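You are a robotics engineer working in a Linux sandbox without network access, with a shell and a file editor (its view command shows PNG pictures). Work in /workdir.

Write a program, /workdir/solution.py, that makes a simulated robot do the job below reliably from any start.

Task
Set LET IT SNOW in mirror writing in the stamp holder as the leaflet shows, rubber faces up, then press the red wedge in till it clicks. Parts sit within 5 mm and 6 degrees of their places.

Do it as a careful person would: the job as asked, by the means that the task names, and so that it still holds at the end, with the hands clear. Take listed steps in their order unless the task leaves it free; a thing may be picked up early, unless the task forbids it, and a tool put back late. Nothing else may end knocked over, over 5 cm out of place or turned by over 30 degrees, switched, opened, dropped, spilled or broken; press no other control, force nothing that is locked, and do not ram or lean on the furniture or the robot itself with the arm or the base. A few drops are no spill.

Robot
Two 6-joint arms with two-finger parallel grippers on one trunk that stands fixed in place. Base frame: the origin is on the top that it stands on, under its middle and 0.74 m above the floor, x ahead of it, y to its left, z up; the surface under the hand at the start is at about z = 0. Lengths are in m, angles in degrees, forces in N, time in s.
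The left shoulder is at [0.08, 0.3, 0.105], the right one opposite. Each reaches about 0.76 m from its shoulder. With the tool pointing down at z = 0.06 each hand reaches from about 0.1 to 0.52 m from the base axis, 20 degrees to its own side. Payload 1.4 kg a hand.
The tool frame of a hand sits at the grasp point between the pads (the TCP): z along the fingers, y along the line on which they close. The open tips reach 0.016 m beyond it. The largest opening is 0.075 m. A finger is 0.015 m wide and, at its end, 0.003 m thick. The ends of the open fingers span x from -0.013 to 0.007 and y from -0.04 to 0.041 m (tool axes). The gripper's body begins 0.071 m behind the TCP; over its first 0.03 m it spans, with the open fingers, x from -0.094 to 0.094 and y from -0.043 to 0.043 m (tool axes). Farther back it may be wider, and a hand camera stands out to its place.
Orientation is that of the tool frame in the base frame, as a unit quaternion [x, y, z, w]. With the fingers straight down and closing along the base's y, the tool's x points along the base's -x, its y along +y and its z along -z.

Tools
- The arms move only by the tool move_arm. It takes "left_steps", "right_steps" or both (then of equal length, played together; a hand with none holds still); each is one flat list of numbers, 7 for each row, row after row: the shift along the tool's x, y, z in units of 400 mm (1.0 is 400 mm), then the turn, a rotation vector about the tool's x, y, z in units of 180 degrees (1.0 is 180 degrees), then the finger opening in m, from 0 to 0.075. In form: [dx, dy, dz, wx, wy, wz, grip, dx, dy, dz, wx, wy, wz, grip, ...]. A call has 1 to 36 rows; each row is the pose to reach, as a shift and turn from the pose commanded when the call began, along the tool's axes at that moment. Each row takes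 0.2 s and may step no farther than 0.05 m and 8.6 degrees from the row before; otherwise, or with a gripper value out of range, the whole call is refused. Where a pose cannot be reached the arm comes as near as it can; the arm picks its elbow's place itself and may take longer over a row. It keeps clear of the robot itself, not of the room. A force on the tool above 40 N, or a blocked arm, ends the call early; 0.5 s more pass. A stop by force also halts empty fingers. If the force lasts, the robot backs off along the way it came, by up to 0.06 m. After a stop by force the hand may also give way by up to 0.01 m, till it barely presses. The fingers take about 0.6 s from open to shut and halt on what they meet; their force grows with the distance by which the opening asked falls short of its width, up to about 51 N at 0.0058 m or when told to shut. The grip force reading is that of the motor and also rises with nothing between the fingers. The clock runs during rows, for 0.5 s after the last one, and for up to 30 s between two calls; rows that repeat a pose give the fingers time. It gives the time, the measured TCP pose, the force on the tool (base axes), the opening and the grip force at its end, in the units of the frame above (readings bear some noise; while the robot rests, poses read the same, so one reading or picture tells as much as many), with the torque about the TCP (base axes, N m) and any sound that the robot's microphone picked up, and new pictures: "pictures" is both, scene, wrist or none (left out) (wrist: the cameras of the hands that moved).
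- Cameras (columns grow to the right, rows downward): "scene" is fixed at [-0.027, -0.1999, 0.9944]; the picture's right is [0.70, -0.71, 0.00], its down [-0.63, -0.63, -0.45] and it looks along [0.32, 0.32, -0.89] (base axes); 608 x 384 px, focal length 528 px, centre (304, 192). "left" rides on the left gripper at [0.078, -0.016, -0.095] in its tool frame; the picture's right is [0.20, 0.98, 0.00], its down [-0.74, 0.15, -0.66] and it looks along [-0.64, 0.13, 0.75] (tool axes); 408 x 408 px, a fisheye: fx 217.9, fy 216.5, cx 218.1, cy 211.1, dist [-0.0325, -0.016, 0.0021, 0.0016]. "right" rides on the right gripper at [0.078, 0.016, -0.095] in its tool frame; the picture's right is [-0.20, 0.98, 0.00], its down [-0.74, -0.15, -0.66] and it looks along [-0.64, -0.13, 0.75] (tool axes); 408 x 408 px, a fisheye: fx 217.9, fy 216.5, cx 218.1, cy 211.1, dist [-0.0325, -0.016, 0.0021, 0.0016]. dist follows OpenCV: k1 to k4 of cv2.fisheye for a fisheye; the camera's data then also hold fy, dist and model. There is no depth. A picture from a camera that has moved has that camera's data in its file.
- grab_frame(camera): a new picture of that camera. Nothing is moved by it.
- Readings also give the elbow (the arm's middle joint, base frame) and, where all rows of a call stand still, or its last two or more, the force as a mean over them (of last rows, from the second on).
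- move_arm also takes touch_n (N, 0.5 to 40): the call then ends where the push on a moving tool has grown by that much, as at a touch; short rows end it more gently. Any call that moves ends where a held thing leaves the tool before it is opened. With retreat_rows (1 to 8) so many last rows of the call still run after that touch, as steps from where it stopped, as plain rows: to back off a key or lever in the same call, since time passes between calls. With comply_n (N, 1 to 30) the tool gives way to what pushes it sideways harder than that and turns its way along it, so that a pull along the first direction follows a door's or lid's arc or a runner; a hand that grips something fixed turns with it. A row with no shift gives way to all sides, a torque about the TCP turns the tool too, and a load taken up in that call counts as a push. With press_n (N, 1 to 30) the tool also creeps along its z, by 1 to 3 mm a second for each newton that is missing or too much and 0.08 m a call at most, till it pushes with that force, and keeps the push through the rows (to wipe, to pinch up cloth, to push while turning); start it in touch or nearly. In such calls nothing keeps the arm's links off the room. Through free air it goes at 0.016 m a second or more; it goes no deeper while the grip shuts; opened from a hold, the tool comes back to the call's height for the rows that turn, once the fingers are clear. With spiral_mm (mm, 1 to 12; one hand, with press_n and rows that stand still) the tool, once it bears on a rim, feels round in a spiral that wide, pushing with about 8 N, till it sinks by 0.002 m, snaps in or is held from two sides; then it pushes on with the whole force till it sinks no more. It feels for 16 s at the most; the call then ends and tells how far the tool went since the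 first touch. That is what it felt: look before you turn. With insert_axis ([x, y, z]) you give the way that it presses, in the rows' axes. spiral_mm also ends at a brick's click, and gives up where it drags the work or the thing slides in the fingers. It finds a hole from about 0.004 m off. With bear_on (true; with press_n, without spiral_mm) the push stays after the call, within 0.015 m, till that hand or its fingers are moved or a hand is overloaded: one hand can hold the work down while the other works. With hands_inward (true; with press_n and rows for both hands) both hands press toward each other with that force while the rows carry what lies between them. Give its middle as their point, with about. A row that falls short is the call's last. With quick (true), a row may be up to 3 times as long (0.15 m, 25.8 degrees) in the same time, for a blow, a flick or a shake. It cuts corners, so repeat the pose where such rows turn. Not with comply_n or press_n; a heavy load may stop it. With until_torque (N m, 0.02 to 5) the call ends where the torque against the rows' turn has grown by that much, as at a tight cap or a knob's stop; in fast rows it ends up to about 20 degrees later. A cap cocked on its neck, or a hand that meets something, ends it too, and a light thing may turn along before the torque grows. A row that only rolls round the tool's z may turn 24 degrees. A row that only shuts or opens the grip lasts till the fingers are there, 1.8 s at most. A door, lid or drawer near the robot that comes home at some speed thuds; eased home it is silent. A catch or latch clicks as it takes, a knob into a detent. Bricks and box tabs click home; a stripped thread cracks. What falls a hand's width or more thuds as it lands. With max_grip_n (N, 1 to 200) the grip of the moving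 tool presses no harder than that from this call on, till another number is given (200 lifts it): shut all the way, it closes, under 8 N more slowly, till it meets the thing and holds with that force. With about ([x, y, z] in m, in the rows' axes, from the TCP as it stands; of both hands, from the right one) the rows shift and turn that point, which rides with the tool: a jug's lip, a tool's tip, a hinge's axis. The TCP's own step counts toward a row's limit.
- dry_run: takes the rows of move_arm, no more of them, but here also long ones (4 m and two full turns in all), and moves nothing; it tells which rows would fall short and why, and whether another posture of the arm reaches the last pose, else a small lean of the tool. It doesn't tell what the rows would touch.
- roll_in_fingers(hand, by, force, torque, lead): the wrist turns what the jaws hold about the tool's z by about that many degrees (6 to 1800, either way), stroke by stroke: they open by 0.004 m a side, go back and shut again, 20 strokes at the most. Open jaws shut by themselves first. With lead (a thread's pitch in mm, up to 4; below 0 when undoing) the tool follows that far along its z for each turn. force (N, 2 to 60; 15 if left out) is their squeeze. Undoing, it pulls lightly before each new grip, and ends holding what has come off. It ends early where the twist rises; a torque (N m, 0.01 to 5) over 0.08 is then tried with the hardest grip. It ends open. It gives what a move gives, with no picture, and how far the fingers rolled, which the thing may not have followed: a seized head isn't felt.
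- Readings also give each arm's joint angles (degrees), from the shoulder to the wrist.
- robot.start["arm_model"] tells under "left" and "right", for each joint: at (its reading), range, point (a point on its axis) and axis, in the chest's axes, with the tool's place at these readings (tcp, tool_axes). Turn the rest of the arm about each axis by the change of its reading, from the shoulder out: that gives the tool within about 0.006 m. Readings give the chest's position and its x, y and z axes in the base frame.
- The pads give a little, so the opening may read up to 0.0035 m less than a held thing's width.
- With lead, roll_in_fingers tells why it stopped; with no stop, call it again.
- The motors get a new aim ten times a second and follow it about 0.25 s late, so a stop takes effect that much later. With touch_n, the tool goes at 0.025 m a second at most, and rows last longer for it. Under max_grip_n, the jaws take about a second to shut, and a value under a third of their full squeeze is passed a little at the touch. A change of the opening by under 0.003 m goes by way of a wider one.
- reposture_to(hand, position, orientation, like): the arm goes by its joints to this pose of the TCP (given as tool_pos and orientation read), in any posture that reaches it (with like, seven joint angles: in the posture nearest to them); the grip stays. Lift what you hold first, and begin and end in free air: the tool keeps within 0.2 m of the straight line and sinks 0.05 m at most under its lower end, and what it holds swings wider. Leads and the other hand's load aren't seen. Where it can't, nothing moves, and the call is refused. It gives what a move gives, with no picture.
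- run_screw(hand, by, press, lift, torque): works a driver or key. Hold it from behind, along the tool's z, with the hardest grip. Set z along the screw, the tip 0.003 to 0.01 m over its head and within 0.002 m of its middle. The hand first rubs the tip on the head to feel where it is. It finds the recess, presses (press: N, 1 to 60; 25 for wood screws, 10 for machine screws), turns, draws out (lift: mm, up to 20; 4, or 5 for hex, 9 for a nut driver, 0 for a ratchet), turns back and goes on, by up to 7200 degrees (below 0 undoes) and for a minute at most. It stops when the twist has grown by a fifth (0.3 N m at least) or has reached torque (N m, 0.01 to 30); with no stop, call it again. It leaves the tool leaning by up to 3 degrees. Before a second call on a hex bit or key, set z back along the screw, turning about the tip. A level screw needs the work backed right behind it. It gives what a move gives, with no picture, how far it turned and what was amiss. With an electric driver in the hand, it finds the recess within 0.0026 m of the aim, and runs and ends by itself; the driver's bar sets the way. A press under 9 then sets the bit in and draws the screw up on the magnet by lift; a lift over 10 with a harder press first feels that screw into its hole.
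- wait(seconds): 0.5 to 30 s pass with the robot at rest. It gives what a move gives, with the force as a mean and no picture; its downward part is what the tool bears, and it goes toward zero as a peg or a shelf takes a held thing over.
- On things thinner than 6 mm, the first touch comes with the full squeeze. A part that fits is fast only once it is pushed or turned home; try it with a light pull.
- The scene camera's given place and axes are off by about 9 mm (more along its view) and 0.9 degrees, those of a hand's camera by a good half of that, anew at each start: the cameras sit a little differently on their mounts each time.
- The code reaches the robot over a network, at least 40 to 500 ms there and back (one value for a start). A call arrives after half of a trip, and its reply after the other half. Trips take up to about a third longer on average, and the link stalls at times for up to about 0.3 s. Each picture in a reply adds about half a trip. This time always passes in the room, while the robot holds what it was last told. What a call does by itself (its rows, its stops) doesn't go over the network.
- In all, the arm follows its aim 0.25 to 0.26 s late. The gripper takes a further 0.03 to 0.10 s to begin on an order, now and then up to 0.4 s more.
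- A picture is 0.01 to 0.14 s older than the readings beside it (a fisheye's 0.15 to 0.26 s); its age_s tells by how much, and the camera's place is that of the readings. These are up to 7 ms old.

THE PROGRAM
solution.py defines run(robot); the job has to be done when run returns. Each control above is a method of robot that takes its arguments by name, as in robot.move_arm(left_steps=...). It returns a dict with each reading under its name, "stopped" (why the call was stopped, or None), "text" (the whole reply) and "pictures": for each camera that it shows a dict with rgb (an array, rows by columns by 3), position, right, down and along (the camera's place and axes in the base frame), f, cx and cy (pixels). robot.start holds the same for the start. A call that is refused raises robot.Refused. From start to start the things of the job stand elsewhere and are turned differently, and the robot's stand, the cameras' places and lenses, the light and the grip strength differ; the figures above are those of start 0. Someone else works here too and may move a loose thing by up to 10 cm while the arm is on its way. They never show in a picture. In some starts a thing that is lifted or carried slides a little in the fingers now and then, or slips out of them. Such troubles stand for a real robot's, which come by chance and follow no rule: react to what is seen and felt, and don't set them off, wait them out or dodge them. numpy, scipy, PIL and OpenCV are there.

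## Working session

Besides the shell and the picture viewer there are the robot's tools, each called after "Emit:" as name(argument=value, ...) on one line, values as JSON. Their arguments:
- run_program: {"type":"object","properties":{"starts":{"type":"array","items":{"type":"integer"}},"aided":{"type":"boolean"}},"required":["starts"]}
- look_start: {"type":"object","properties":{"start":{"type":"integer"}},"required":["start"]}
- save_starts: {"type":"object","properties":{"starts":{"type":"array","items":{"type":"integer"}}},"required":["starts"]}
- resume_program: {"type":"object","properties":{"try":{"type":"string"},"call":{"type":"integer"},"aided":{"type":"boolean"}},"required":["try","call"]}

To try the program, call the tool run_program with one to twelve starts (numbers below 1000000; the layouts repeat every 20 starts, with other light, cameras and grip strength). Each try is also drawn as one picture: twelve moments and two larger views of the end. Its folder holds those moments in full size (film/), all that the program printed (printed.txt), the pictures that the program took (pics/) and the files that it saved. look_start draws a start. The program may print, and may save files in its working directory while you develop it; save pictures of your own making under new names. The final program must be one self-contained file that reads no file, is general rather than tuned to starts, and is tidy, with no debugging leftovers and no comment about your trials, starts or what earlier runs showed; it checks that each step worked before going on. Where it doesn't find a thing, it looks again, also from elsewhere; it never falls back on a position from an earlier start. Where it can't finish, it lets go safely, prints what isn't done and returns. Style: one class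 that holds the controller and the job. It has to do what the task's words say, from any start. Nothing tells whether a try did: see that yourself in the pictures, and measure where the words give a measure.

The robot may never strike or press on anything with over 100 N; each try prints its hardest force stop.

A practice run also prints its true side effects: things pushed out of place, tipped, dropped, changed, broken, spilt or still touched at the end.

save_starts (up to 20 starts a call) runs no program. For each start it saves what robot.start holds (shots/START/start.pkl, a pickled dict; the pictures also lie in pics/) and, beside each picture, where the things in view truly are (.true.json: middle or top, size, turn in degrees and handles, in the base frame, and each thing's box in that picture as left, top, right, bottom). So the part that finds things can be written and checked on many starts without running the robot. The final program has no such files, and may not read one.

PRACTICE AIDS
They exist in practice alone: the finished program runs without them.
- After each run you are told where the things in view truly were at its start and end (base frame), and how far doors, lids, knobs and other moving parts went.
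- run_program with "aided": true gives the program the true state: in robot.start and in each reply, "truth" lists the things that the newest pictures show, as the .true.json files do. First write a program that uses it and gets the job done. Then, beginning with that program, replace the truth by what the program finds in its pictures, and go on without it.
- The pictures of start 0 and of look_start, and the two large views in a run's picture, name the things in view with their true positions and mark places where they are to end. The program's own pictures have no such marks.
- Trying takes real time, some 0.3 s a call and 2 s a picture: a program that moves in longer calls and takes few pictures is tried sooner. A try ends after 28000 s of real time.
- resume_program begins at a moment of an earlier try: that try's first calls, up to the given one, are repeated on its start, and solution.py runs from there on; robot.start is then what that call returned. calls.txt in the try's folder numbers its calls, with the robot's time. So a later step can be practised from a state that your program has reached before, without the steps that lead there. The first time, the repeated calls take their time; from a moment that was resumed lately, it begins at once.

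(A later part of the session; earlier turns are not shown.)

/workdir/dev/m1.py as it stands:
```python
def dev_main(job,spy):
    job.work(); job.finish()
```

```bash
cd /workdir/dev; ls -la; wc -l p[0-9]_*.py t2.py m1.py
```

```text
total 226844
drwxr-xr-x 2 agent agent      4096 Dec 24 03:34 .
drwxr-xr-x 8 agent agent      4096 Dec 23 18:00 ..
-rw-r--r-- 1 agent agent  22168331 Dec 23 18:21 005_start17.pkl
-rw-r--r-- 1 agent agent  22168299 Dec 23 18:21 005_start2.pkl
-rw-r--r-- 1 agent agent  86445857 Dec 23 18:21 D.pkl
-rw-r--r-- 1 agent agent 101085206 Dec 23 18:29 V.pkl
-rw-r--r-- 1 agent agent       998 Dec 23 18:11 a1.py
-rw-r--r-- 1 agent agent       479 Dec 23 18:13 a2.py
-rw-r--r-- 1 agent agent      1771 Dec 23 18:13 a3.py
-rw-r--r-- 1 agent agent       739 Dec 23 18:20 a4.py
-rw-r--r-- 1 agent agent      2264 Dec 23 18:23 a5.py
-rw-r--r-- 1 agent agent      1619 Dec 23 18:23 a6.py
-rw-r--r-- 1 agent agent      1464 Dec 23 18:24 a7.py
-rw-r--r-- 1 agent agent      1946 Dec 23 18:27 a8.py
-rw-r--r-- 1 agent agent      1332 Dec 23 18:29 b1.py
-rw-r--r-- 1 agent agent      1032 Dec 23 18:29 b2.py
-rw-r--r-- 1 agent agent       550 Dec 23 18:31 b3.py
-rw-r--r-- 1 agent agent       638 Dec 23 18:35 b4.py
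-rw-r--r-- 1 agent agent       584 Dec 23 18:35 b5.py
-rw-r--r-- 1 agent agent       879 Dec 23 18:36 b6.py
-rw-r--r-- 1 agent agent       901 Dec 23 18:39 b7.py
-rw-r--r-- 1 agent agent      1776 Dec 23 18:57 b8.py
-rw-r--r-- 1 agent agent      1725 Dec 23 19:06 b9.py
-rw-r--r-- 1 agent agent      5126 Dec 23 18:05 base.py
-rw-r--r-- 1 agent agent       827 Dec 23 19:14 c1.py
-rw-r--r-- 1 agent agent       875 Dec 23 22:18 c10.py
-rw-r--r-- 1 agent agent      1398 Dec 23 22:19 c11.py
-rw-r--r-- 1 agent agent       453 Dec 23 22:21 c12.py
-rw-r--r-- 1 agent agent       642 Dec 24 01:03 c13.py
-rw-r--r-- 1 agent agent       438 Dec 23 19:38 c2.py
-rw-r--r-- 1 agent agent       573 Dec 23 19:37 c3.py
-rw-r--r-- 1 agent agent      1066 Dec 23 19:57 c4.py
-rw-r--r-- 1 agent agent       642 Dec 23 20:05 c5.py
-rw-r--r-- 1 agent agent       458 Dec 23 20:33 c6.py
-rw-r--r-- 1 agent agent       517 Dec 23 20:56 c7.py
-rw-r--r-- 1 agent agent      1666 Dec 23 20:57 c8.py
-rw-r--r-- 1 agent agent      1265 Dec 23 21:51 c9.py
-rw-r--r-- 1 agent agent      1186 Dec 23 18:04 cam.py
-rw-r--r-- 1 agent agent       863 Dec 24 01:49 db.py
-rw-r--r-- 1 agent agent       890 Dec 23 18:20 ds.py
-rw-r--r-- 1 agent agent      1068 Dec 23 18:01 e1.py
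-rw-r--r-- 1 agent agent      1327 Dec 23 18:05 e2.py
-rw-r--r-- 1 agent agent      2268 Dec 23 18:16 e3.py
-rw-r--r-- 1 agent agent      1292 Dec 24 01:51 f1.py
-rw-r--r-- 1 agent agent      3398 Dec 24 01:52 f2.py
-rw-r--r-- 1 agent agent      4034 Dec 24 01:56 f3.py
-rw-r--r-- 1 agent agent      1080 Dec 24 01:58 f4.py
-rw-r--r-- 1 agent agent      1377 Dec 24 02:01 f5.py
-rw-r--r-- 1 agent agent      2162 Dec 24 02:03 f6.py
-rw-r--r-- 1 agent agent       302 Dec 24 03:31 g1.py
-rw-r--r-- 1 agent agent      1374 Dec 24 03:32 g2.py
-rw-r--r-- 1 agent agent      2422 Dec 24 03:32 g3.py
-rw-r--r-- 1 agent agent      2509 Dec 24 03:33 g4.py
-rw-r--r-- 1 agent agent       583 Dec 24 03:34 g5.py
-rw-r--r-- 1 agent agent      4091 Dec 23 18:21 grid.py
-rw-r--r-- 1 agent agent       723 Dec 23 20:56 hd.py
-rw-r--r-- 1 agent agent       481 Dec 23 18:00 ikt.py
-rwxr-xr-x 1 agent agent       541 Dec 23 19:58 lg.sh
-rwxr-xr-x 1 agent agent      1025 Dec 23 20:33 lg2.sh
-rwxr-xr-x 1 agent agent       416 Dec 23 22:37 lg3.sh
-rwxr-xr-x 1 agent agent       884 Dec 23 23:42 lg4.sh
-rw-r--r-- 1 agent agent      2565 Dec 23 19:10 lib.py
-rw-r--r-- 1 agent agent        52 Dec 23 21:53 m1.py
-rw-r--r-- 1 agent agent       169 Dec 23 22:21 m2.py
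-rw-r--r-- 1 agent agent      1421 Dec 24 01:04 m3.py
-rw-r--r-- 1 agent agent      1063 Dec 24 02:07 m4.py
-rw-r--r-- 1 agent agent       806 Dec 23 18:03 mont.py
-rw-r--r-- 1 agent agent      5245 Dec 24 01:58 p1_geo.py
-rw-r--r-- 1 agent agent      4208 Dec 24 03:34 p2_models.py
-rw-r--r-- 1 agent agent      9954 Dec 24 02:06 p3_vis.py
-rw-r--r-- 1 agent agent      5583 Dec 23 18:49 p4_board.py
-rw-r--r-- 1 agent agent     22011 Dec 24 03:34 p5_find.py
-rw-r--r-- 1 agent agent      9115 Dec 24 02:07 p6_arm.py
-rw-r--r-- 1 agent agent      4003 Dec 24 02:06 p7_plan.py
-rw-r--r-- 1 agent agent     37648 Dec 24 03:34 p8_job.py
-rwxr-xr-x 1 agent agent       340 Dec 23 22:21 rs.sh
-rw-r--r-- 1 agent agent       191 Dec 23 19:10 s.py
-rw-r--r-- 1 agent agent       775 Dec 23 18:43 t1.py
-rw-r--r-- 1 agent agent      5784 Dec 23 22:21 t2.py
-rw-r--r-- 1 agent agent      1811 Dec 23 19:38 t3.py
   152 p1_geo.py
    91 p2_models.py
   205 p3_vis.py
   111 p4_board.py
   397 p5_find.py
   175 p6_arm.py
    80 p7_plan.py
   717 p8_job.py
    96 t2.py
     2 m1.py
  2026 total
```

```bash
cd /workdir/dev; cat p8_job.py
```

```text
# ---------------------------------------------------------------- the job

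SURVEY = [(0.27, -0.11), (0.27, 0.07), (0.09, 0.07), (0.09, -0.11)]
SEARCH = [(x, y) for x in (-0.33, -0.2, -0.07, 0.07, 0.2, 0.33) for y in (-0.19, -0.04, 0.11)]
SIGHTS = turn("XY", [(0, -19), (25, -12), (-25, -12)]) @ UP
TRAVEL_HEIGHT = 0.066
PATIENCE = 160
GROUND = [(box(*extent), pose()) for extent in (
    [(-900, 900), (-900, 900), (-50, 0)], [(-310, 310), (-150, 150), (0, 9)], [(-900, 900), (380, 900), (0, 900)],
    [(-900, -680), (-900, 900), (0, 900)], [(680, 900), (-900, 900), (0, 900)])]


class StampSetter:
    def __init__(self, robot):
        self.robot = robot
        self.arms, self.fixtures, self.parts = [], [], []
        self.holder = self.active = None
        self.reply = robot.start
        self.pictures, self.last_seen = 0, np.zeros(3)
        self.failed, self.dismissed = [], []
        self.count = self.expected = self.presses = 0
        self.checked = self.locked = False

    # -------- moving

    def command(self, arm, steps, **options):
        """Sends steps of the tool with the arm's opening. Tells whether they ran to their end."""
        rows = np.c_[steps[:, :3] / 0.4, steps[:, 3:] / np.pi, np.full(len(steps), arm.opening)]
        try:
            self.reply = self.robot.move_arm(**{arm.side + "_steps": rows.ravel().tolist()}, **options)
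        except self.robot.Refused:
            return False
        for each in self.arms:
            take_reading(each, tool_reading(self.reply, each.side))
        if any(sound in str(self.reply.get("heard")) for sound in ("snap", "click")) and self.expected >= len(LINE):
            self.locked = True
        return not self.reply["stopped"]

    def width(self, arm):
        return self.reply[arm.side + "_gripper_width"]

    def drive(self, arm, joints, stride=0.04, fine=False):
        """Takes the arm through rows of joint angles. Tells whether it went unstopped."""
        path = [arm.aim]
        for tool in chain(arm, joints)[0]:
            path += between(path[-1], tool, stride)
        path = path[1:] + (tremor(arm, path[-1]) if fine else [])
        while path:
            steps = np.array([offset(inverse(arm.aim) @ T, pose()) for T in path[:36]])
            jumps = np.linalg.norm(np.diff(steps[:, 3:], axis=0), axis=1) > np.radians(8.5)
            n = np.append(jumps, True).argmax() + 1
            if not self.command(arm, steps[:n]):
                arm.aim = tool_pose(arm)
                return False
            arm.aim, path = path[n - 1], path[n:]
        arm.play = arm.play * (not fine)
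        return True

    def hold(self, arm, opening, rows=2, **options):
        arm.opening = opening
        self.command(arm, np.zeros((rows, 6)), **options)

    def glide(self, arm, goal, stride=0.004, fine=False):
        """Moves the hand in a straight line; tells by how much the fingertips miss the goal."""
        self.drive(arm, joints_for(arm, shifted(goal, arm.trim)[None]), stride, fine)
        return apply(goal, TIP) - apply(hand_pose(arm), TIP)

    def settle(self, arm, goal, tolerance):
        """Comes down on a goal in free air until the lag of the joints on that way is made up.
        The tolerance is in mm, along and across the fingers' blades and in height."""
        axes = turn("z", heading(goal[:, 1]) - 90)
        for gain in (0.9, 0.6, 0.5, 0.5, 0.5, 0.5):
            self.glide(arm, shifted(goal, 0.012 * UP), 0.015, fine=True)
            miss = self.glide(arm, goal)
            size = np.abs(miss @ axes / tolerance).max() / MM
            if size < 1 or self.reply["stopped"] or np.linalg.norm(arm.trim + miss) > 0.015:
                break
            arm.trim = arm.trim + gain * miss * (1, 1, 0.5)
        return size < 1.8

    def bodies(self, without=None):
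        """Everything known in the room but one part."""
        return self.fixtures + bodies_of(p for p in [*self.parts, self.holder] if p is not without)

    def room(self, hand, opening, without=None, held=None):
        """How near the hand, and the part that it holds, come to anything at this pose."""
        bodies = self.bodies(without) + GROUND
        fingers, body = [clearance(apply(hand, points), bodies).min() for points in hand_outline(opening)]
        load = clearance(apply(hand @ held.grasp, MODELS[held.kind].points), bodies).min() if held else np.inf
        return min(fingers, body - 1 * MM, load)

    def above(self, arm, hand):
        """The hand pose straight above, at which the fingers and their load pass over everything."""
        points = hand_outline(arm.opening)[0]
        if arm.held:
            points = np.vstack([points, apply(arm.held.grasp, MODELS[arm.held.kind].points * 1.1)])
        return within_reach(arm, shifted(hand, max(TRAVEL_HEIGHT - apply(hand, points)[:, 2].min(), 0) * UP))

    def rise(self, arm):
        start = hand_pose(arm)
        top = self.above(arm, start)
        if top is None or gap(top, start)[0] < 5 * MM:
            return True
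        path = [within_reach(arm, shifted(start, step[:3, 3] - start[:3, 3])) for step in between(start, top, 0.015)]
        return self.drive(arm, joints_for(arm, pose(None, arm.trim) @ [T for T in path if T is not None]))

    def route(self, arm, goal):
        """Hand poses that lead to the goal with room to spare, or None."""
        start = hand_pose(arm)
        q = joints_for(arm, np.array([start, goal]))
        share = np.linspace(0, 1, int(max(gap(start, goal)[0] / 0.03, np.abs(q[1] - q[0]).max() / 6)) + 2)[1:]
        turns = (camera_poses(arm, q[0] + np.outer(share, q[1] - q[0]), 0.0, arm.errors) @ arm.hand)[:, :3, :3]
        needed = min(8 * MM, *[self.room(T, arm.opening, held=arm.held) - 1 * MM for T in (start, goal)])
        a, b = [(T - arm.stand)[:2, 3] @ (1, 1j) for T in (start, goal)]
        for pull, lift in ((0, 0), (0, 0.025), (0.05, 0.025), (0.1, 0.05), (-0.05, 0.03)):
            bump = np.sin(np.pi * share)
            spot = (abs(a) + share * (abs(b) - abs(a)) - pull * bump) * np.exp(1j * (np.angle(a) + share * np.angle(b / a)))
            places = np.c_[spot.real, spot.imag, start[2, 3] + share * (goal - start)[2, 3] + lift * bump]
            path = [within_reach(arm, pose(R, p + arm.stand[:3, 3])) for R, p in zip(turns[:-1], places)]
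            if all(T is not None and self.room(T, arm.opening, held=arm.held) > needed for T in path):
                return path + [goal]
        return None

    def travel(self, arm, goal):
        """Takes the hand over the parts to the goal, with the other hand out of the way."""
        if self.active and self.active is not arm:
            self.park(self.active)
        self.active = arm
        if goal is None or not self.rise(arm):
            return False
        arm.trim = 2 * MM * unit((goal - arm.stand)[:3, 3] * (1, 1, 0)) - 1 * MM * UP
        if gap(tool_pose(arm), arm.aim)[0] > 9 * MM:
            self.hold(arm, arm.opening, rows=5)
            arm.aim = tool_pose(arm)
        path = self.route(arm, goal)
        if path is None and self.park(arm):
            self.active, path = arm, self.route(arm, goal)
        return path is not None and self.drive(arm, joints_for(arm, np.array(path)))

    def park(self, arm):
        """Draws the hand back, to its own side as far as the table's end allows."""
        aside = np.sign(arm.foot[1]) * np.clip(0.48 - abs(arm.stand[0, 3]), 0, 0.15)
        self.rise(arm)
        path = self.route(arm, arm.stand @ pose(turn("z", heading((0.17, aside))) @ DOWN, (0.17, aside, 0.15)))
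        self.active = None
        return path is not None and self.drive(arm, joints_for(arm, np.array(path)))

    # -------- looking

    def viewpoint(self, arm, target, distance, direction):
        """A pose from which the camera looks at the target about along the direction, and how far off it is."""
        angles = lattice(np.arange(-45, 31, 7.5), np.arange(-40, 41, 20), np.arange(-105, 106, 15), range(3)).reshape(-1, 4)
        hands = np.tile(np.eye(4), (len(angles), 1, 1))
        hands[:, :3, :3] = turn("z", heading(target - arm.stand[:3, 3])) @ turn("YXZ", angles[:, :3]) @ DOWN
        sights = np.einsum("nij,nj->ni", hands[:, :3, :3], SIGHTS[angles[:, 3].astype(int)])
        hands[:, :3, 3] = target - distance * sights - hands[:, :3, :3] @ inverse(arm.hand)[:3, 3]
        cost = np.degrees(np.arccos((sights @ direction).clip(-1, 1))) + 12 * (angles[:, 3] > 0)
        cost += 0.1 * np.abs(joints_for(arm, hands) - arm.q).max(1) + 0.1 * np.abs(angles[:, 1])
        usable = (leeway(arm, hands) > 5) & (hands[:, 2, 3] > TRAVEL_HEIGHT + (0.04 if arm.held else 0.016))
        for i in sorted(np.nonzero(usable)[0], key=cost.item)[:80]:
            if self.room(hands[i], arm.opening) > 15 * MM:
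                return cost[i], hands[i]
        return np.inf, None

    def picture(self, arm):
        self.hold(arm, arm.opening, rows=3, pictures="wrist")
        view = make_view(self.reply["pictures"][arm.side])
        calibrate(arm, view)
        self.pictures += 1
        view.number, view.width = self.pictures, self.width(arm)
        view.fingers = [(s, view.T @ arm.hand) for s in hand_model(view.width).solids]
        return view

    def look_at(self, target, distance=0.19, direction=-UP):
        """A picture of the target by the hand that is best placed for it, or None."""
        options = [(*self.viewpoint(arm, target, distance, direction), arm) for arm in self.arms]
        _, goal, arm = min(options, key=lambda option: option[0] + 8 * (option[2] is not self.active))
        arm.opening = arm.opening if arm.held else 0.075
        return self.observe(arm) if self.travel(arm, goal) else None

    def observe(self, arm):
        """Takes a picture and brings all that it shows up to date."""
        view = self.picture(arm)
        if arm.held:
            self.follow_load(arm, view)
        if self.holder:
            self.follow_holder(view)
        for part in list(self.parts):
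            self.follow(part, view)
        if self.holder:
            self.extend_line(view)
        if len(self.parts) + bool(arm.held) <= len(STOCK) or any(part.kind is None for part in self.parts):
            self.add_letters(view)
        return view

    def follow_load(self, arm, view):
        """Checks how the part sits in the fingers, and notes it where it has slid or turned."""
        part, hand = arm.held, view.T @ arm.hand
        found = find_load(view, part.kind, hand @ part.grasp, hand)
        part.sure = found is not None
        if part.sure:
            part.grasp = inverse(hand) @ found
        view.fingers += [(box((-12, 12), (-13, 13), (-16, 16)), hand @ part.grasp)]

    def follow_holder(self, view):
        """Keeps track of the holder and what is in it; it counts as lost where it is not seen in its place."""
        old, sights, others = self.holder.T, [(view, MODELS["holder"])], self.bodies(self.holder)
        local = apply(inverse(old), view.T[:3, 3])
        if np.hypot(max(abs(local[0]) - 0.1, 0), local[1]) > 0.14:
            return
        found = fit(sights, old, freedom((2, 3, 0.02), (0.02, 0.01, 1), old[:3, :3]), others)
        if found.count < 90:
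            return
        if found.edges < 0.45 or old[2, 2] < 1:
            free = fit(sights, old, freedom((2, 3, 0.5), (0.7, 0.2, 1), old[:3, :3]), others)
            found = free if free.edges > found.edges + 0.04 else found
        found.T = levelled(found.T)
        if found.edges < 0.3 or end_in_place([view], found.T, others) is False:
            self.parts = [part for part in self.parts if not in_channel(part.T, self.holder)]
            self.holder = None
            return
        for part in self.parts:
            if in_channel(part.T, self.holder):
                part.T = found.T @ inverse(old) @ part.T
        self.holder.T, self.holder.seen = found.T, view.number

    def confirms(self, part, found, view, others):
        if found.match:
            return found.match > 0.72 and (part.seated or merit(found) > 1.1)
        least = 0.15 if in_channel(found.T, self.holder) and part.kind == WEDGE else 0.3
        return found.edges > least and (colour_share([view], part.kind, found.T, others) or 0) > 0.75

    def follow(self, part, view):
        """Updates a part that the picture shows well, and forgets it if it has gone."""
        if np.linalg.norm(view.T[:3, 3] - part.T[:3, 3]) > 0.22:
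            return
        others = in_the_way(self.bodies(part), [view], part.T[:3, 3], 0.03)
        shown = seen(view, apply(part.T, MODELS[part.kind].points), []).mean()
        face = part.kind in STROKES and face_in_sight(view, part.T, others).mean() > 0.8
        if not face and (shown < 0.9 or part.kind in STROKES and part.T[2, 2] > 0.9):
            return
        if part.examined and leans(part, self.holder):
            found = fit_free([view], part.kind, part.T, others, 0.7, 1.5)
        else:
            found = fit_flat([view], part.kind, part.T, others, self.holder)
            if not (part.seated and self.confirms(part, found, view, others)):
                found = allow_lean([view], found, part.T, others, self.holder)
        if self.confirms(part, found, view, others):
            if face and not part.proofread and np.linalg.norm(view.T[:3, 3] - part.T[:3, 3]) < 0.18:
                part.proofread, found = True, proofread(view, found, others)
            part.T, part.seen = found.T, view.number
            if found.kind != part.kind:
                self.add(found)
        elif found.match < 0.55 and (face or found.count > 25):
            self.last_seen = part.T[:3, 3]
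            self.forget(part)

    def extend_line(self, view):
        """Notes parts that the picture shows in the next places of the line."""
        while (slot := len(self.line())) < len(ORDER):
            T = self.holder.T @ slot_pose(slot)
            others = self.fixtures + bodies_of(p for p in self.parts if gap(p.T, T)[0] > 0.014)
            found = fit_flat([view], ORDER[slot], T, others, self.holder)
            top = apply(found.T, lattice((-5, 0, 5), (-8, 0, 8), [16]).reshape(-1, 3) * MM)
            red = seen(view, top, others).all() and is_red(sample(view.image, project(view, top))).all()
            if not self.in_slot(found, slot) or not (red and self.expected > slot if found.kind == WEDGE else found.match > 0.8):
                return
            self.add(found).seated = True

    def forget(self, part):
        self.parts = [other for other in self.parts if other is not part]

    def add(self, found):
        """Notes a part. A loose one that was known in its place, or is now one too many, has moved."""
        self.parts = [part for part in self.parts if gap(part.T, found.T)[0] > 0.014]
        kind, alike = found.kind, [part for part in self.parts if part.kind == found.kind]
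        if kind and len(alike) >= [*STOCK, WEDGE].count(kind):
            oldest = min(alike, key=lambda part: (part.seated, part.seen))
< truncated lines 280-424 >
...lse 0.2 * (room < 4 * MM) * (place != 1)
                penalty += 0.6 * sum(np.dot(gap(hand, T), (1 / MM, 1)) < 20 for T in self.failed)
                for same in range(row % len(grasps), len(take), len(grasps)):
                    take[same, place] += penalty
                    give[same, place] += penalty
                    checked.add((same, place))
        return None

    # -------- handling

    def holding(self, arm):
        """Whether the part is still between the fingers; if not, it is given up as dropped."""
        if arm.held and self.width(arm) < arm.held.width - 5.5 * MM:
            self.last_seen, arm.held = hand_pose(arm)[:3, 3], None
        return arm.held is not None

    def pick(self, part, move):
        """Looks at the part from just above, grips it and lifts it."""
        arm, grasp = move.arm, move.grasp
        self.last_seen = part.T[:3, 3]
        arm.opening = grasp.width + 2 * move.slack
        if not self.travel(arm, self.above(arm, move.start @ grasp.T)):
            return False
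        self.observe(arm)
        if not any(p is part for p in self.parts) or self.holder is None:
            return False
        part.T = min(twins(part), key=lambda T: gap(T, move.start)[1])
        distance, angle = gap(part.T, move.start)
        goal = part.T @ grasp.T
        if distance > 6 * MM or angle > 12 or self.room(goal, arm.opening, part) < 0.5 * MM:
            return False
        if not self.settle(arm, shifted(goal, 0.016 * UP), (1.5, 1.5, 2.0)) or np.linalg.norm(self.glide(arm, goal)) > 4.5 * MM:
            self.rise(arm)
            return False
        part.grasp = inverse(hand_pose(arm)) @ part.T
        part.grasp = pose(grasp.T[:3, :3].T, part.grasp[:3, 3] * (1, 0, 1))
        self.hold(arm, grasp.width - 0.01)
        if not grasp.width - 5 * MM < self.width(arm) < grasp.width + 2 * MM:
            if self.width(arm) < grasp.width - 8 * MM and part.kind is None:
                self.forget(part)
                self.dismissed.append(part)
            part.examined = False
            self.hold(arm, grasp.width + 2 * move.slack)
            self.rise(arm)
            return False
        self.forget(part)
        arm.held, part.width, part.sure = part, grasp.width, False
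        self.rise(arm)
        return self.holding(arm)

    def let_go(self, arm, slack):
        """Opens the fingers, draws back and looks at what was left."""
        part, arm.held = arm.held, None
        part.T = resting(part.kind, hand_pose(arm) @ part.grasp, self.holder)
        self.last_seen, part.examined = part.T[:3, 3], False
        self.hold(arm, part.width + 2 * slack)
        self.parts.append(part)
        self.rise(arm)
        self.observe(arm)

    def put_down(self, arm, goal, slack):
        """Sets the held part down on the board."""
        part = arm.held
        if not self.travel(arm, self.above(arm, goal @ inverse(part.grasp))) or not self.holding(arm):
            return False
        planned = goal @ inverse(part.grasp)
        self.observe(arm)
        for hand in (goal @ inverse(part.grasp), planned):
            T = hand @ part.grasp
            hand = shifted(hand, (ground(T[:3, 3]) + np.abs(T[2, :3]) @ half_size(part.kind) - T[2, 3] + 0.5 * MM) * UP)
            spot_free = clearance(apply(T, MODELS[part.kind].points), self.bodies()).min() > 3 * MM
            if spot_free and leeway(arm, hand[None])[0] > 0 and self.room(hand, part.width + 2 * slack) > 0.5 * MM:
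                self.settle(arm, shifted(hand, 0.008 * UP), (3, 3, 2))
                self.glide(arm, hand)
                if self.holding(arm):
                    self.let_go(arm, slack)
                return True
        return False

    def set_aside(self, arm):
        """Puts the held part down wherever there is room; as a last resort, lets go just above the board."""
        part = arm.held
        self.rise(arm)
        self.observe(arm)
        stops = np.array(self.stops(part, 6))
        costs = handling_costs([arm], [Record(T=inverse(part.grasp), cost=0)], stops)[0]
        costs += np.linalg.norm(stops[:, :3, 3] - hand_pose(arm)[:3, 3], axis=1) + (stops[:, 2, 2] < 0.9)
        goals = (stops[i] for i in np.argsort(costs) if costs[i] < np.inf
                 and self.room(stops[i] @ inverse(part.grasp), part.width + 0.012) > 1 * MM)
        for goal in itertools.islice(goals, 3):
            if not self.holding(arm) or self.put_down(arm, goal, 6 * MM):
                return
        for T in sorted(stops[::72], key=lambda T: gap(T, hand_pose(arm))[0]):
            hand = pose(turn("z", heading((T - arm.stand)[:3, 3])) @ DOWN)
            hand = within_reach(arm, shifted(hand, T[:3, 3] - (hand @ part.grasp)[:3, 3]))
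            if not self.holding(arm) or hand is not None and self.put_down(arm, hand @ part.grasp, 6 * MM):
                return

    def press(self, wedge):
        """Presses the wedge down with the closed fingertips until it clicks. Tells whether it got to press."""
        tilts = lattice(*[range(-30, 31, 10)] * 2).reshape(-1, 2)
        ways = [Record(T=pose(R, half_size(WEDGE)[2] * UP - R @ TIP), cost=0.1 * (yaw % 180 == 0))
                for yaw in (0, 90, 180, 270) for R in turn("z", yaw) @ DOWN @ turn("XY", tilts)]
        best = handling_costs(self.arms, ways, wedge.T[None]).argmin()
        arm, way = self.arms[best // len(ways)], ways[best % len(ways)]
        if not self.travel(arm, self.above(arm, wedge.T @ way.T)):
            return False
        self.observe(arm)
        if len(self.line()) < len(ORDER):
            return False
        goal, up = self.line()[-1].T @ way.T, self.holder.T[:3, 2]
        self.hold(arm, 0.0)
        self.settle(arm, shifted(goal, 0.006 * up), (1.5, 1.5, 3))
        for depth in np.arange(0, 0.02, 0.003):
            self.glide(arm, shifted(goal, -depth * up))
            if self.locked and depth > 0 or self.reply["stopped"] or self.reply[arm.side + "_contact_force"][2] > 22:
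                break
        self.glide(arm, shifted(goal, 0.012 * up), 0.008)
        self.rise(arm)
        return True

    def seat_of(self, arm, slot):
        """Where the hand lowers the held part into the channel, and where it then slides it to."""
        home = slot_pose(slot)
        before = self.occupant(slot - 1) if slot else None
        behind = (inverse(self.holder.T) @ before.T)[0, 3] - slot_pose(slot - 1)[0, 3] if before else 0.0
        if ORDER[slot] == WEDGE:
            entry = end = (behind - 3 * MM) / 2
        else:
            entry, end = behind + 4 * MM, np.clip(0, behind - 9 * MM, behind) - 2 * MM
        return [self.holder.T @ shifted(home, (x, 0, 0.5 * MM)) @ inverse(arm.held.grasp) for x in (entry, end)]

    def insert(self, arm, slot):
        """Lowers the held part into the channel and slides it up to the one before."""
        if not self.travel(arm, self.above(arm, self.seat_of(arm, slot)[0])) or not self.holding(arm):
            return False
        for n in range(7):
            self.observe(arm)
            if self.holder is None or not arm.held.sure:
                return False
            up, (entry, end) = self.holder.T[:3, 2], self.seat_of(arm, slot)
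            if leeway(arm, np.array([entry, end])).min() < 0 or self.room(entry, arm.held.width + 0.01, held=arm.held) < -1 * MM:
                return False
            hover = shifted(entry, 0.019 * up)
            miss = (apply(hover, TIP) - apply(hand_pose(arm), TIP)) @ self.holder.T[:3, :3]
            if n and (np.abs(miss) < np.array([2.0, 1.1, 5]) * MM).all():
                arm.trim = arm.trim + self.holder.T[:3, :2] @ miss[:2] / 2
                if self.glide(arm, shifted(entry, 0.003 * up), 0.003) @ up > -5.5 * MM:
                    break
            self.settle(arm, hover, (1.5, 0.8, 3))
            if not self.holding(arm):
                return False
        else:
            return False
        way = -self.holder.T[:3, 0]
        for _ in range(4):
            short = self.glide(arm, shifted(end, 0.003 * up), 0.002) @ way
            if short < 2 * MM:
                break
            arm.trim = arm.trim + min(short - 1 * MM, 3 * MM) * way
        self.glide(arm, shifted(end, -1 * MM * way), 0.002)
        if self.holding(arm):
            self.expected = slot + 1
            self.let_go(arm, 5 * MM)
        return True

    # -------- the steps of the job

    def in_slot(self, part, slot):
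        """Whether the part sits well enough in the slot; the stamps after it push it the rest of the way."""
        *shift, angle = (5, 3, 4.5, 10) if part.kind == WEDGE else (3.5 if slot == len(LINE) - 1 else 7, 2.5, 2.5, 6)
        place = self.holder.T @ slot_pose(slot)
        near = (np.abs(apply(inverse(place), part.T[:3, 3])) < np.array(shift) * MM).all()
        return near and any(gap(T, place)[1] < angle for T in twins(part))

    def occupant(self, slot):
        return next((part for part in self.parts if part.kind == ORDER[slot] and self.in_slot(part, slot)), None)

    def line(self):
        """The parts that are in their places, from the grey end on."""
        return list(itertools.takewhile(bool, map(self.occupant, range(len(ORDER))))) if self.holder else []

    def inspect_line(self):
        """Looks along the whole channel."""
        for x in (-0.085, 0.0, 0.085):
            if self.holder:
                self.look_at(apply(self.holder.T, np.array([x, 0, 0.02])), 0.15)

    def carry(self, part, slot):
        """Brings a part one move nearer to its slot, or with no slot, upright onto the board."""
        move = self.plan(part, slot)
        if move is None:
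            return self.make_room(part)
        if not self.pick(part, move):
            self.failed.append(move.start @ move.grasp.T)
        elif not (self.put_down(move.arm, move.goal, move.slack) if move.slot is None else self.insert(move.arm, slot)):
            self.failed.append(move.goal @ move.grasp.T)

    def lock(self, wedge):
        """Presses the wedge in. One that will not click is taken to be upside down, and is set anew."""
        self.presses += self.press(wedge)
        if self.presses >= 3 and not self.locked:
            wedge.T, wedge.examined = wedge.T @ pose(turn("y", 180)), True
            self.presses, self.expected = 0, len(LINE)

    def make_room(self, part):
        """Takes a closer look at a part that cannot be gripped, and then moves its neighbour away."""
        if not part.examined:
            return self.examine(part)
        near = [p for p in self.parts if p is not part and not p.seated and p.kind not in SPARES and gap(p.T, part.T)[0] < 0.07]
        last = [p for p in self.line()[-1:] if gap(p.T, part.T)[0] < 0.045]
        for other in sorted(near, key=lambda p: gap(p.T, part.T)[0]) + last:
            move = self.plan(other, None)
            if move and self.pick(other, move):
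                return self.put_down(move.arm, move.goal, move.slack)
        part.examined = False

    def step(self):
        """Does the next thing that the job needs."""
        if self.holder is None:
            self.search(self.last_seen, lambda: self.holder is not None)
            return self.inspect_line()
        for arm in self.arms:
            if arm.held:
                return self.set_aside(arm)
        line = self.line()
        slot = len(line)
        for part in self.parts:
            part.seated = any(part is p for p in line)
        doubtful, self.expected = slot < self.expected, slot
        if doubtful or slot >= len(LINE) and not self.checked:
            self.checked = slot >= len(LINE)
            return self.inspect_line()
        if slot == len(ORDER):
            return self.lock(line[-1])
        known, self.count = self.count, len(self.parts)
        if self.count < known:
            self.search(self.last_seen, lambda: len(self.parts) >= known)
            self.count = len(self.parts)
            return
        place = self.holder.T @ slot_pose(slot)
        loose = sorted((p for p in self.parts if not p.seated), key=lambda p: gap(p.T, place)[0] + (p.T[2, 2] < 0.9))
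        blocking = [p for p in loose if gap(p.T, place)[0] < 0.029
                    or beside_holder(p.T[:3, 3], self.holder) < 0 and (p.T[2, 2] < 0.9 or leans(p, self.holder))]
        wanted = [p for p in loose if p.kind == ORDER[slot]] + [p for p in loose if p.kind is None]
        if not wanted:
            return self.search(self.last_seen, lambda: any(p.kind in (None, ORDER[slot]) and not p.seated for p in self.parts))
        part = next((p for p in blocking if p is not wanted[0]), wanted[0])
        if not part.examined and part.kind in (None, WEDGE):
            return self.examine(part)
        if not part.examined and blocking:
            part.examined = True
            return self.look_at(part.T[:3, 3], 0.14)
        return self.carry(part, slot if part is wanted[0] and part.kind else None)

    def prepare(self, board):
        """Sets up the arms and what stands fixed round the board."""
        start, base = self.robot.start, inverse(board)
        self.arms = [make_arm(side, start, base) for side in ("left", "right")]
        self.fixtures = [(MODELS["leaflet"].solids[0], pose(None, (0, BOARD_HALF[1] + 0.01, 0))),
                         (box((206, 234), (-73, -47), (9, 19)), pose()),
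                         (box((-55, 55), (-55, 55), (0, 45)), base), (box((-35, 35), (-35, 35), (0, 500)), base)]
        for arm in self.arms:
            self.fixtures += [(box((-45, 45), (-45, 45), (0, 130)), arm.stand), (box((-40, 40), (-104, 104), (0, 8)), arm.stand)]

    def work(self):
        """Goes step by step until the wedge has clicked, or until many steps have brought no progress."""
        scenes = itertools.chain([self.reply], (self.robot.grab_frame(camera="scene") for _ in range(5)))
        boards = (find_board(make_view(scene["pictures"]["scene"])) for scene in scenes)
        board = next((board for board in boards if board is not None), None)
        if board is None:
            return
        self.prepare(board)
        self.survey()
        longest = effort = 0
        while not self.locked and effort < PATIENCE:
            before = self.pictures
            self.step()
            effort = 0 if len(self.line()) > longest else effort + 1 + self.pictures - before
            longest = max(longest, len(self.line()))

    def finish(self):
        """Empties the hands, checks the result, and draws both arms back."""
        for arm in self.arms:
            if arm.held:
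                self.set_aside(arm)
        self.inspect_line()
        for arm in self.arms:
            self.park(arm)
        missing = [kind for slot, kind in enumerate(ORDER) if not (self.holder and self.occupant(slot))]
        if missing or not self.locked:
            print("Not done. Not seen in place:", ", ".join(missing) or "nothing", "- wedge locked:", self.locked)
        else:
            print("Done: the line is set and the wedge has clicked.")
```

```bash
cd /workdir/dev; sed -n 272,430p p8_job.py
```

```text
        self.parts = [other for other in self.parts if other is not part]

    def add(self, found):
        """Notes a part. A loose one that was known in its place, or is now one too many, has moved."""
        self.parts = [part for part in self.parts if gap(part.T, found.T)[0] > 0.014]
        kind, alike = found.kind, [part for part in self.parts if part.kind == found.kind]
        if kind and len(alike) >= [*STOCK, WEDGE].count(kind):
            oldest = min(alike, key=lambda part: (part.seated, part.seen))
            if oldest.seated and kind != WEDGE:
                kind = None
            else:
                self.forget(oldest)
        self.parts.append(Record(kind=kind, T=found.T, seen=self.pictures, examined=False, proofread=False, seated=False))
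        return self.parts[-1]

    def add_letters(self, view):
        known = bodies_of([self.holder, *(part for part in self.parts if part.kind)])
        for found in find_letters(view, self.fixtures + known, self.holder):
            self.add(found)

    def add_holder(self, views):
        for spot in odd_spots(views, self.bodies(), red=True):
            T = find_holder(views, spot, self.bodies())
            if T is not None:
                self.holder = Record(kind="holder", T=T, seen=0)
                return

    def add_blocks(self, views, kind, count):
        """Notes the likeliest few of the wedge, or of stamps whose letters do not show."""
        if count <= 0:
            return
        others = self.bodies()
        blocks = [find_block(views, kind, spot, others, self.holder) for spot in odd_spots(views, others, kind == WEDGE)[:25]]
        if self.holder:
            blocks.append(find_stray(views, kind, others, self.holder))
        for found in sorted(filter(None, blocks), key=merit, reverse=True):
            if count > 0 and all(gap(part.T, found.T)[0] > 0.018 for part in self.parts + self.dismissed):
                self.add(found)
                count -= 1

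    def take_stock(self, views):
        """Finds in the pictures whatever is missing."""
        if self.holder is None:
            self.add_holder(views)
        for view in views:
            if sum(part.kind in STROKES for part in self.parts) < len(STOCK):
                self.add_letters(view)
        self.add_blocks(views, WEDGE, 1 - sum(part.kind == WEDGE for part in self.parts))
        self.add_blocks(views, None, len(STOCK) - sum(part.kind != WEDGE for part in self.parts))

    def survey(self):
        """Photographs the whole board with both hands, which also calibrates them."""
        views = []
        self.park(self.arms[1])
        for arm in self.arms:
            own = []
            for n, (x, y) in enumerate(SURVEY):
                arm.opening = 0.036 if n == 1 else 0.075
                self.travel(arm, self.viewpoint(arm, np.array([-np.sign(arm.foot[1]) * x, y, 0.02]), 0.2, -UP)[1])
                own.append(self.picture(arm))
            find_fingers(arm, own)
            for view in own:
                view.fingers = [(s, view.T @ arm.hand) for s in hand_model(view.width).solids]
            views += [view for view in own if view.located]
        self.fixtures[0] = (MODELS["leaflet"].solids[0], find_leaflet(views).T)
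        self.take_stock(views)

    def search(self, near, found):
        """Looks from place to place, beginning near the given one, until found() holds."""
        views = []
        for spot in [near[:2], *sorted(SEARCH, key=lambda spot: np.linalg.norm(spot - near[:2]))]:
            view = self.look_at(np.r_[spot, 0.02], 0.2)
            if view:
                views = views[-2:] + [view]
                self.take_stock(views)
            if found():
                return
        self.dismissed = []

    def examine(self, part):
        """Looks at a block from its sides until it is clear which way it lies."""
        views, block, spot = [], None, part.T[:3, 3]
        self.forget(part)
        self.last_seen = spot
        awkward = part.kind == WEDGE or beside_holder(spot, self.holder) < 0.015 or leans(part, self.holder)
        sides = [s * part.T[:3, k] for k in (2, 1, 0) for s in (1, -1) if abs(part.T[2, k]) < 0.7]
        for n, side in enumerate(sides):
            self.fixtures.append((MODELS[part.kind].solids[0], part.T))
            views += filter(None, [self.look_at(spot, 0.17, unit(-side * (1, 1, 0) - 1.15 * UP))])
            self.fixtures.pop()
            self.parts = [other for other in self.parts if gap(other.T, part.T)[0] > 0.012]
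            if self.holder is None:
                break
            if not views or awkward and n < min(2, len(sides) - 1):
                continue
            arguments = views, WEDGE if part.kind == WEDGE else None, spot, self.bodies(), self.holder
            block = awkward and find_leaning(*arguments) or find_block(*arguments)
            block = block and orient(views, block, self.bodies(), self.holder)
            if block.kind in STROKES if block else len(views) > 1:
                break
        if block or part.kind in STROKES:
            self.add(block or part).examined = True
        else:
            self.dismissed.append(part)

    # -------- planning

    def stops(self, part, ways):
        """Poses in which the part can be set down with nothing near it: upright, and then lying in so many ways."""
        points = lattice(np.arange(-0.26, 0.27, 0.02), np.arange(-0.12, 0.11, 0.02), [0.018]).reshape(-1, 3)
        room = clearance(points, self.bodies(part))
        spots = []
        for i in np.argsort(-room + 1e-3 * np.linalg.norm(points - part.T[:3, 3], axis=1)):
            if room[i] > 0.022 and all(np.linalg.norm(points[i] - spot) > 0.055 for spot in spots):
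                spots.append(points[i])
        return [resting(part.kind, pose(turn("z", yaw) @ R, spot), None)
                for spot in spots[:20] for R in [np.eye(3), *LYING][:ways] for yaw in range(0, 360, 30)]

    def plan(self, part, slot):
        """The first move of the cheapest way to bring the part to a slot, or just upright onto the board."""
        for ways, slack, retreat in ((0, 6, 0), (1, 6, 0), (6, 6, 0), (6, 3.5, 0), (6, 3.5, 5)):
            stops, grasps = self.stops(part, ways), grasps_for(part.kind, retreat * MM)
            plans = [self.plan_over(part, T, slot, stops, grasps, slack * MM) for T in twins(part)]
            if any(plans):
                return min(filter(None, plans), key=lambda move: move.cost)
        return None

    def plan_over(self, part, start, slot, stops, grasps, slack):
        places = np.array([start, start if slot is None else self.holder.T @ slot_pose(slot), *stops])
        detour = np.linalg.norm(places[:, None, :3, 3] - places[:2, :3, 3], axis=2).sum(1)
        take = handling_costs(self.arms, grasps, places)
        give = take + detour
        give[:, 0] = np.inf
        give[[slot is None or not g.for_holder for g in grasps] * len(self.arms), 1] = np.inf
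        upright = (places[:, 2, 2] > 0.9) & (np.arange(len(places)) > 1)
        final = np.where(upright if slot is None else np.arange(len(places)) == 1, 0, np.inf)
        checked = set()
        for _ in range(400):
            cost, moves = cheapest_moves(take, give, final, upright | (np.arange(len(places)) > 1))
            if not np.isfinite(cost):
                return None
            fresh = {(row, place) for move in moves for place, row in (move[:2], move[2:])} - checked
            if not fresh:
                _, row, place, other = moves[0]
                grasp = grasps[row % len(grasps)]
                goal = places[place] @ grasps[other % len(grasps)].T @ inverse(grasp.T)
                return Record(cost=cost, arm=self.arms[row // len(grasps)], start=start, grasp=grasp, slack=slack,
                              goal=goal, slot=slot if place == 1 else None)
            for row, place in fresh:
                grasp = grasps[row % len(grasps)]
                hand, opening = places[place] @ grasp.T, grasp.width + 2 * slack
                room = min(self.room(shifted(hand, z * UP), opening, part) for z in (0, 0.015))
                penalty = np.inf if room < 1.8 * MM else 0.2 * (room < 4 * MM) * (place != 1)
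                penalty += 0.6 * sum(np.dot(gap(hand, T), (1 / MM, 1)) < 20 for T in self.failed)
                for same in range(row % len(grasps), len(take), len(grasps)):
                    take[same, place] += penalty
                    give[same, place] += penalty
                    checked.add((same, place))
        return None
```

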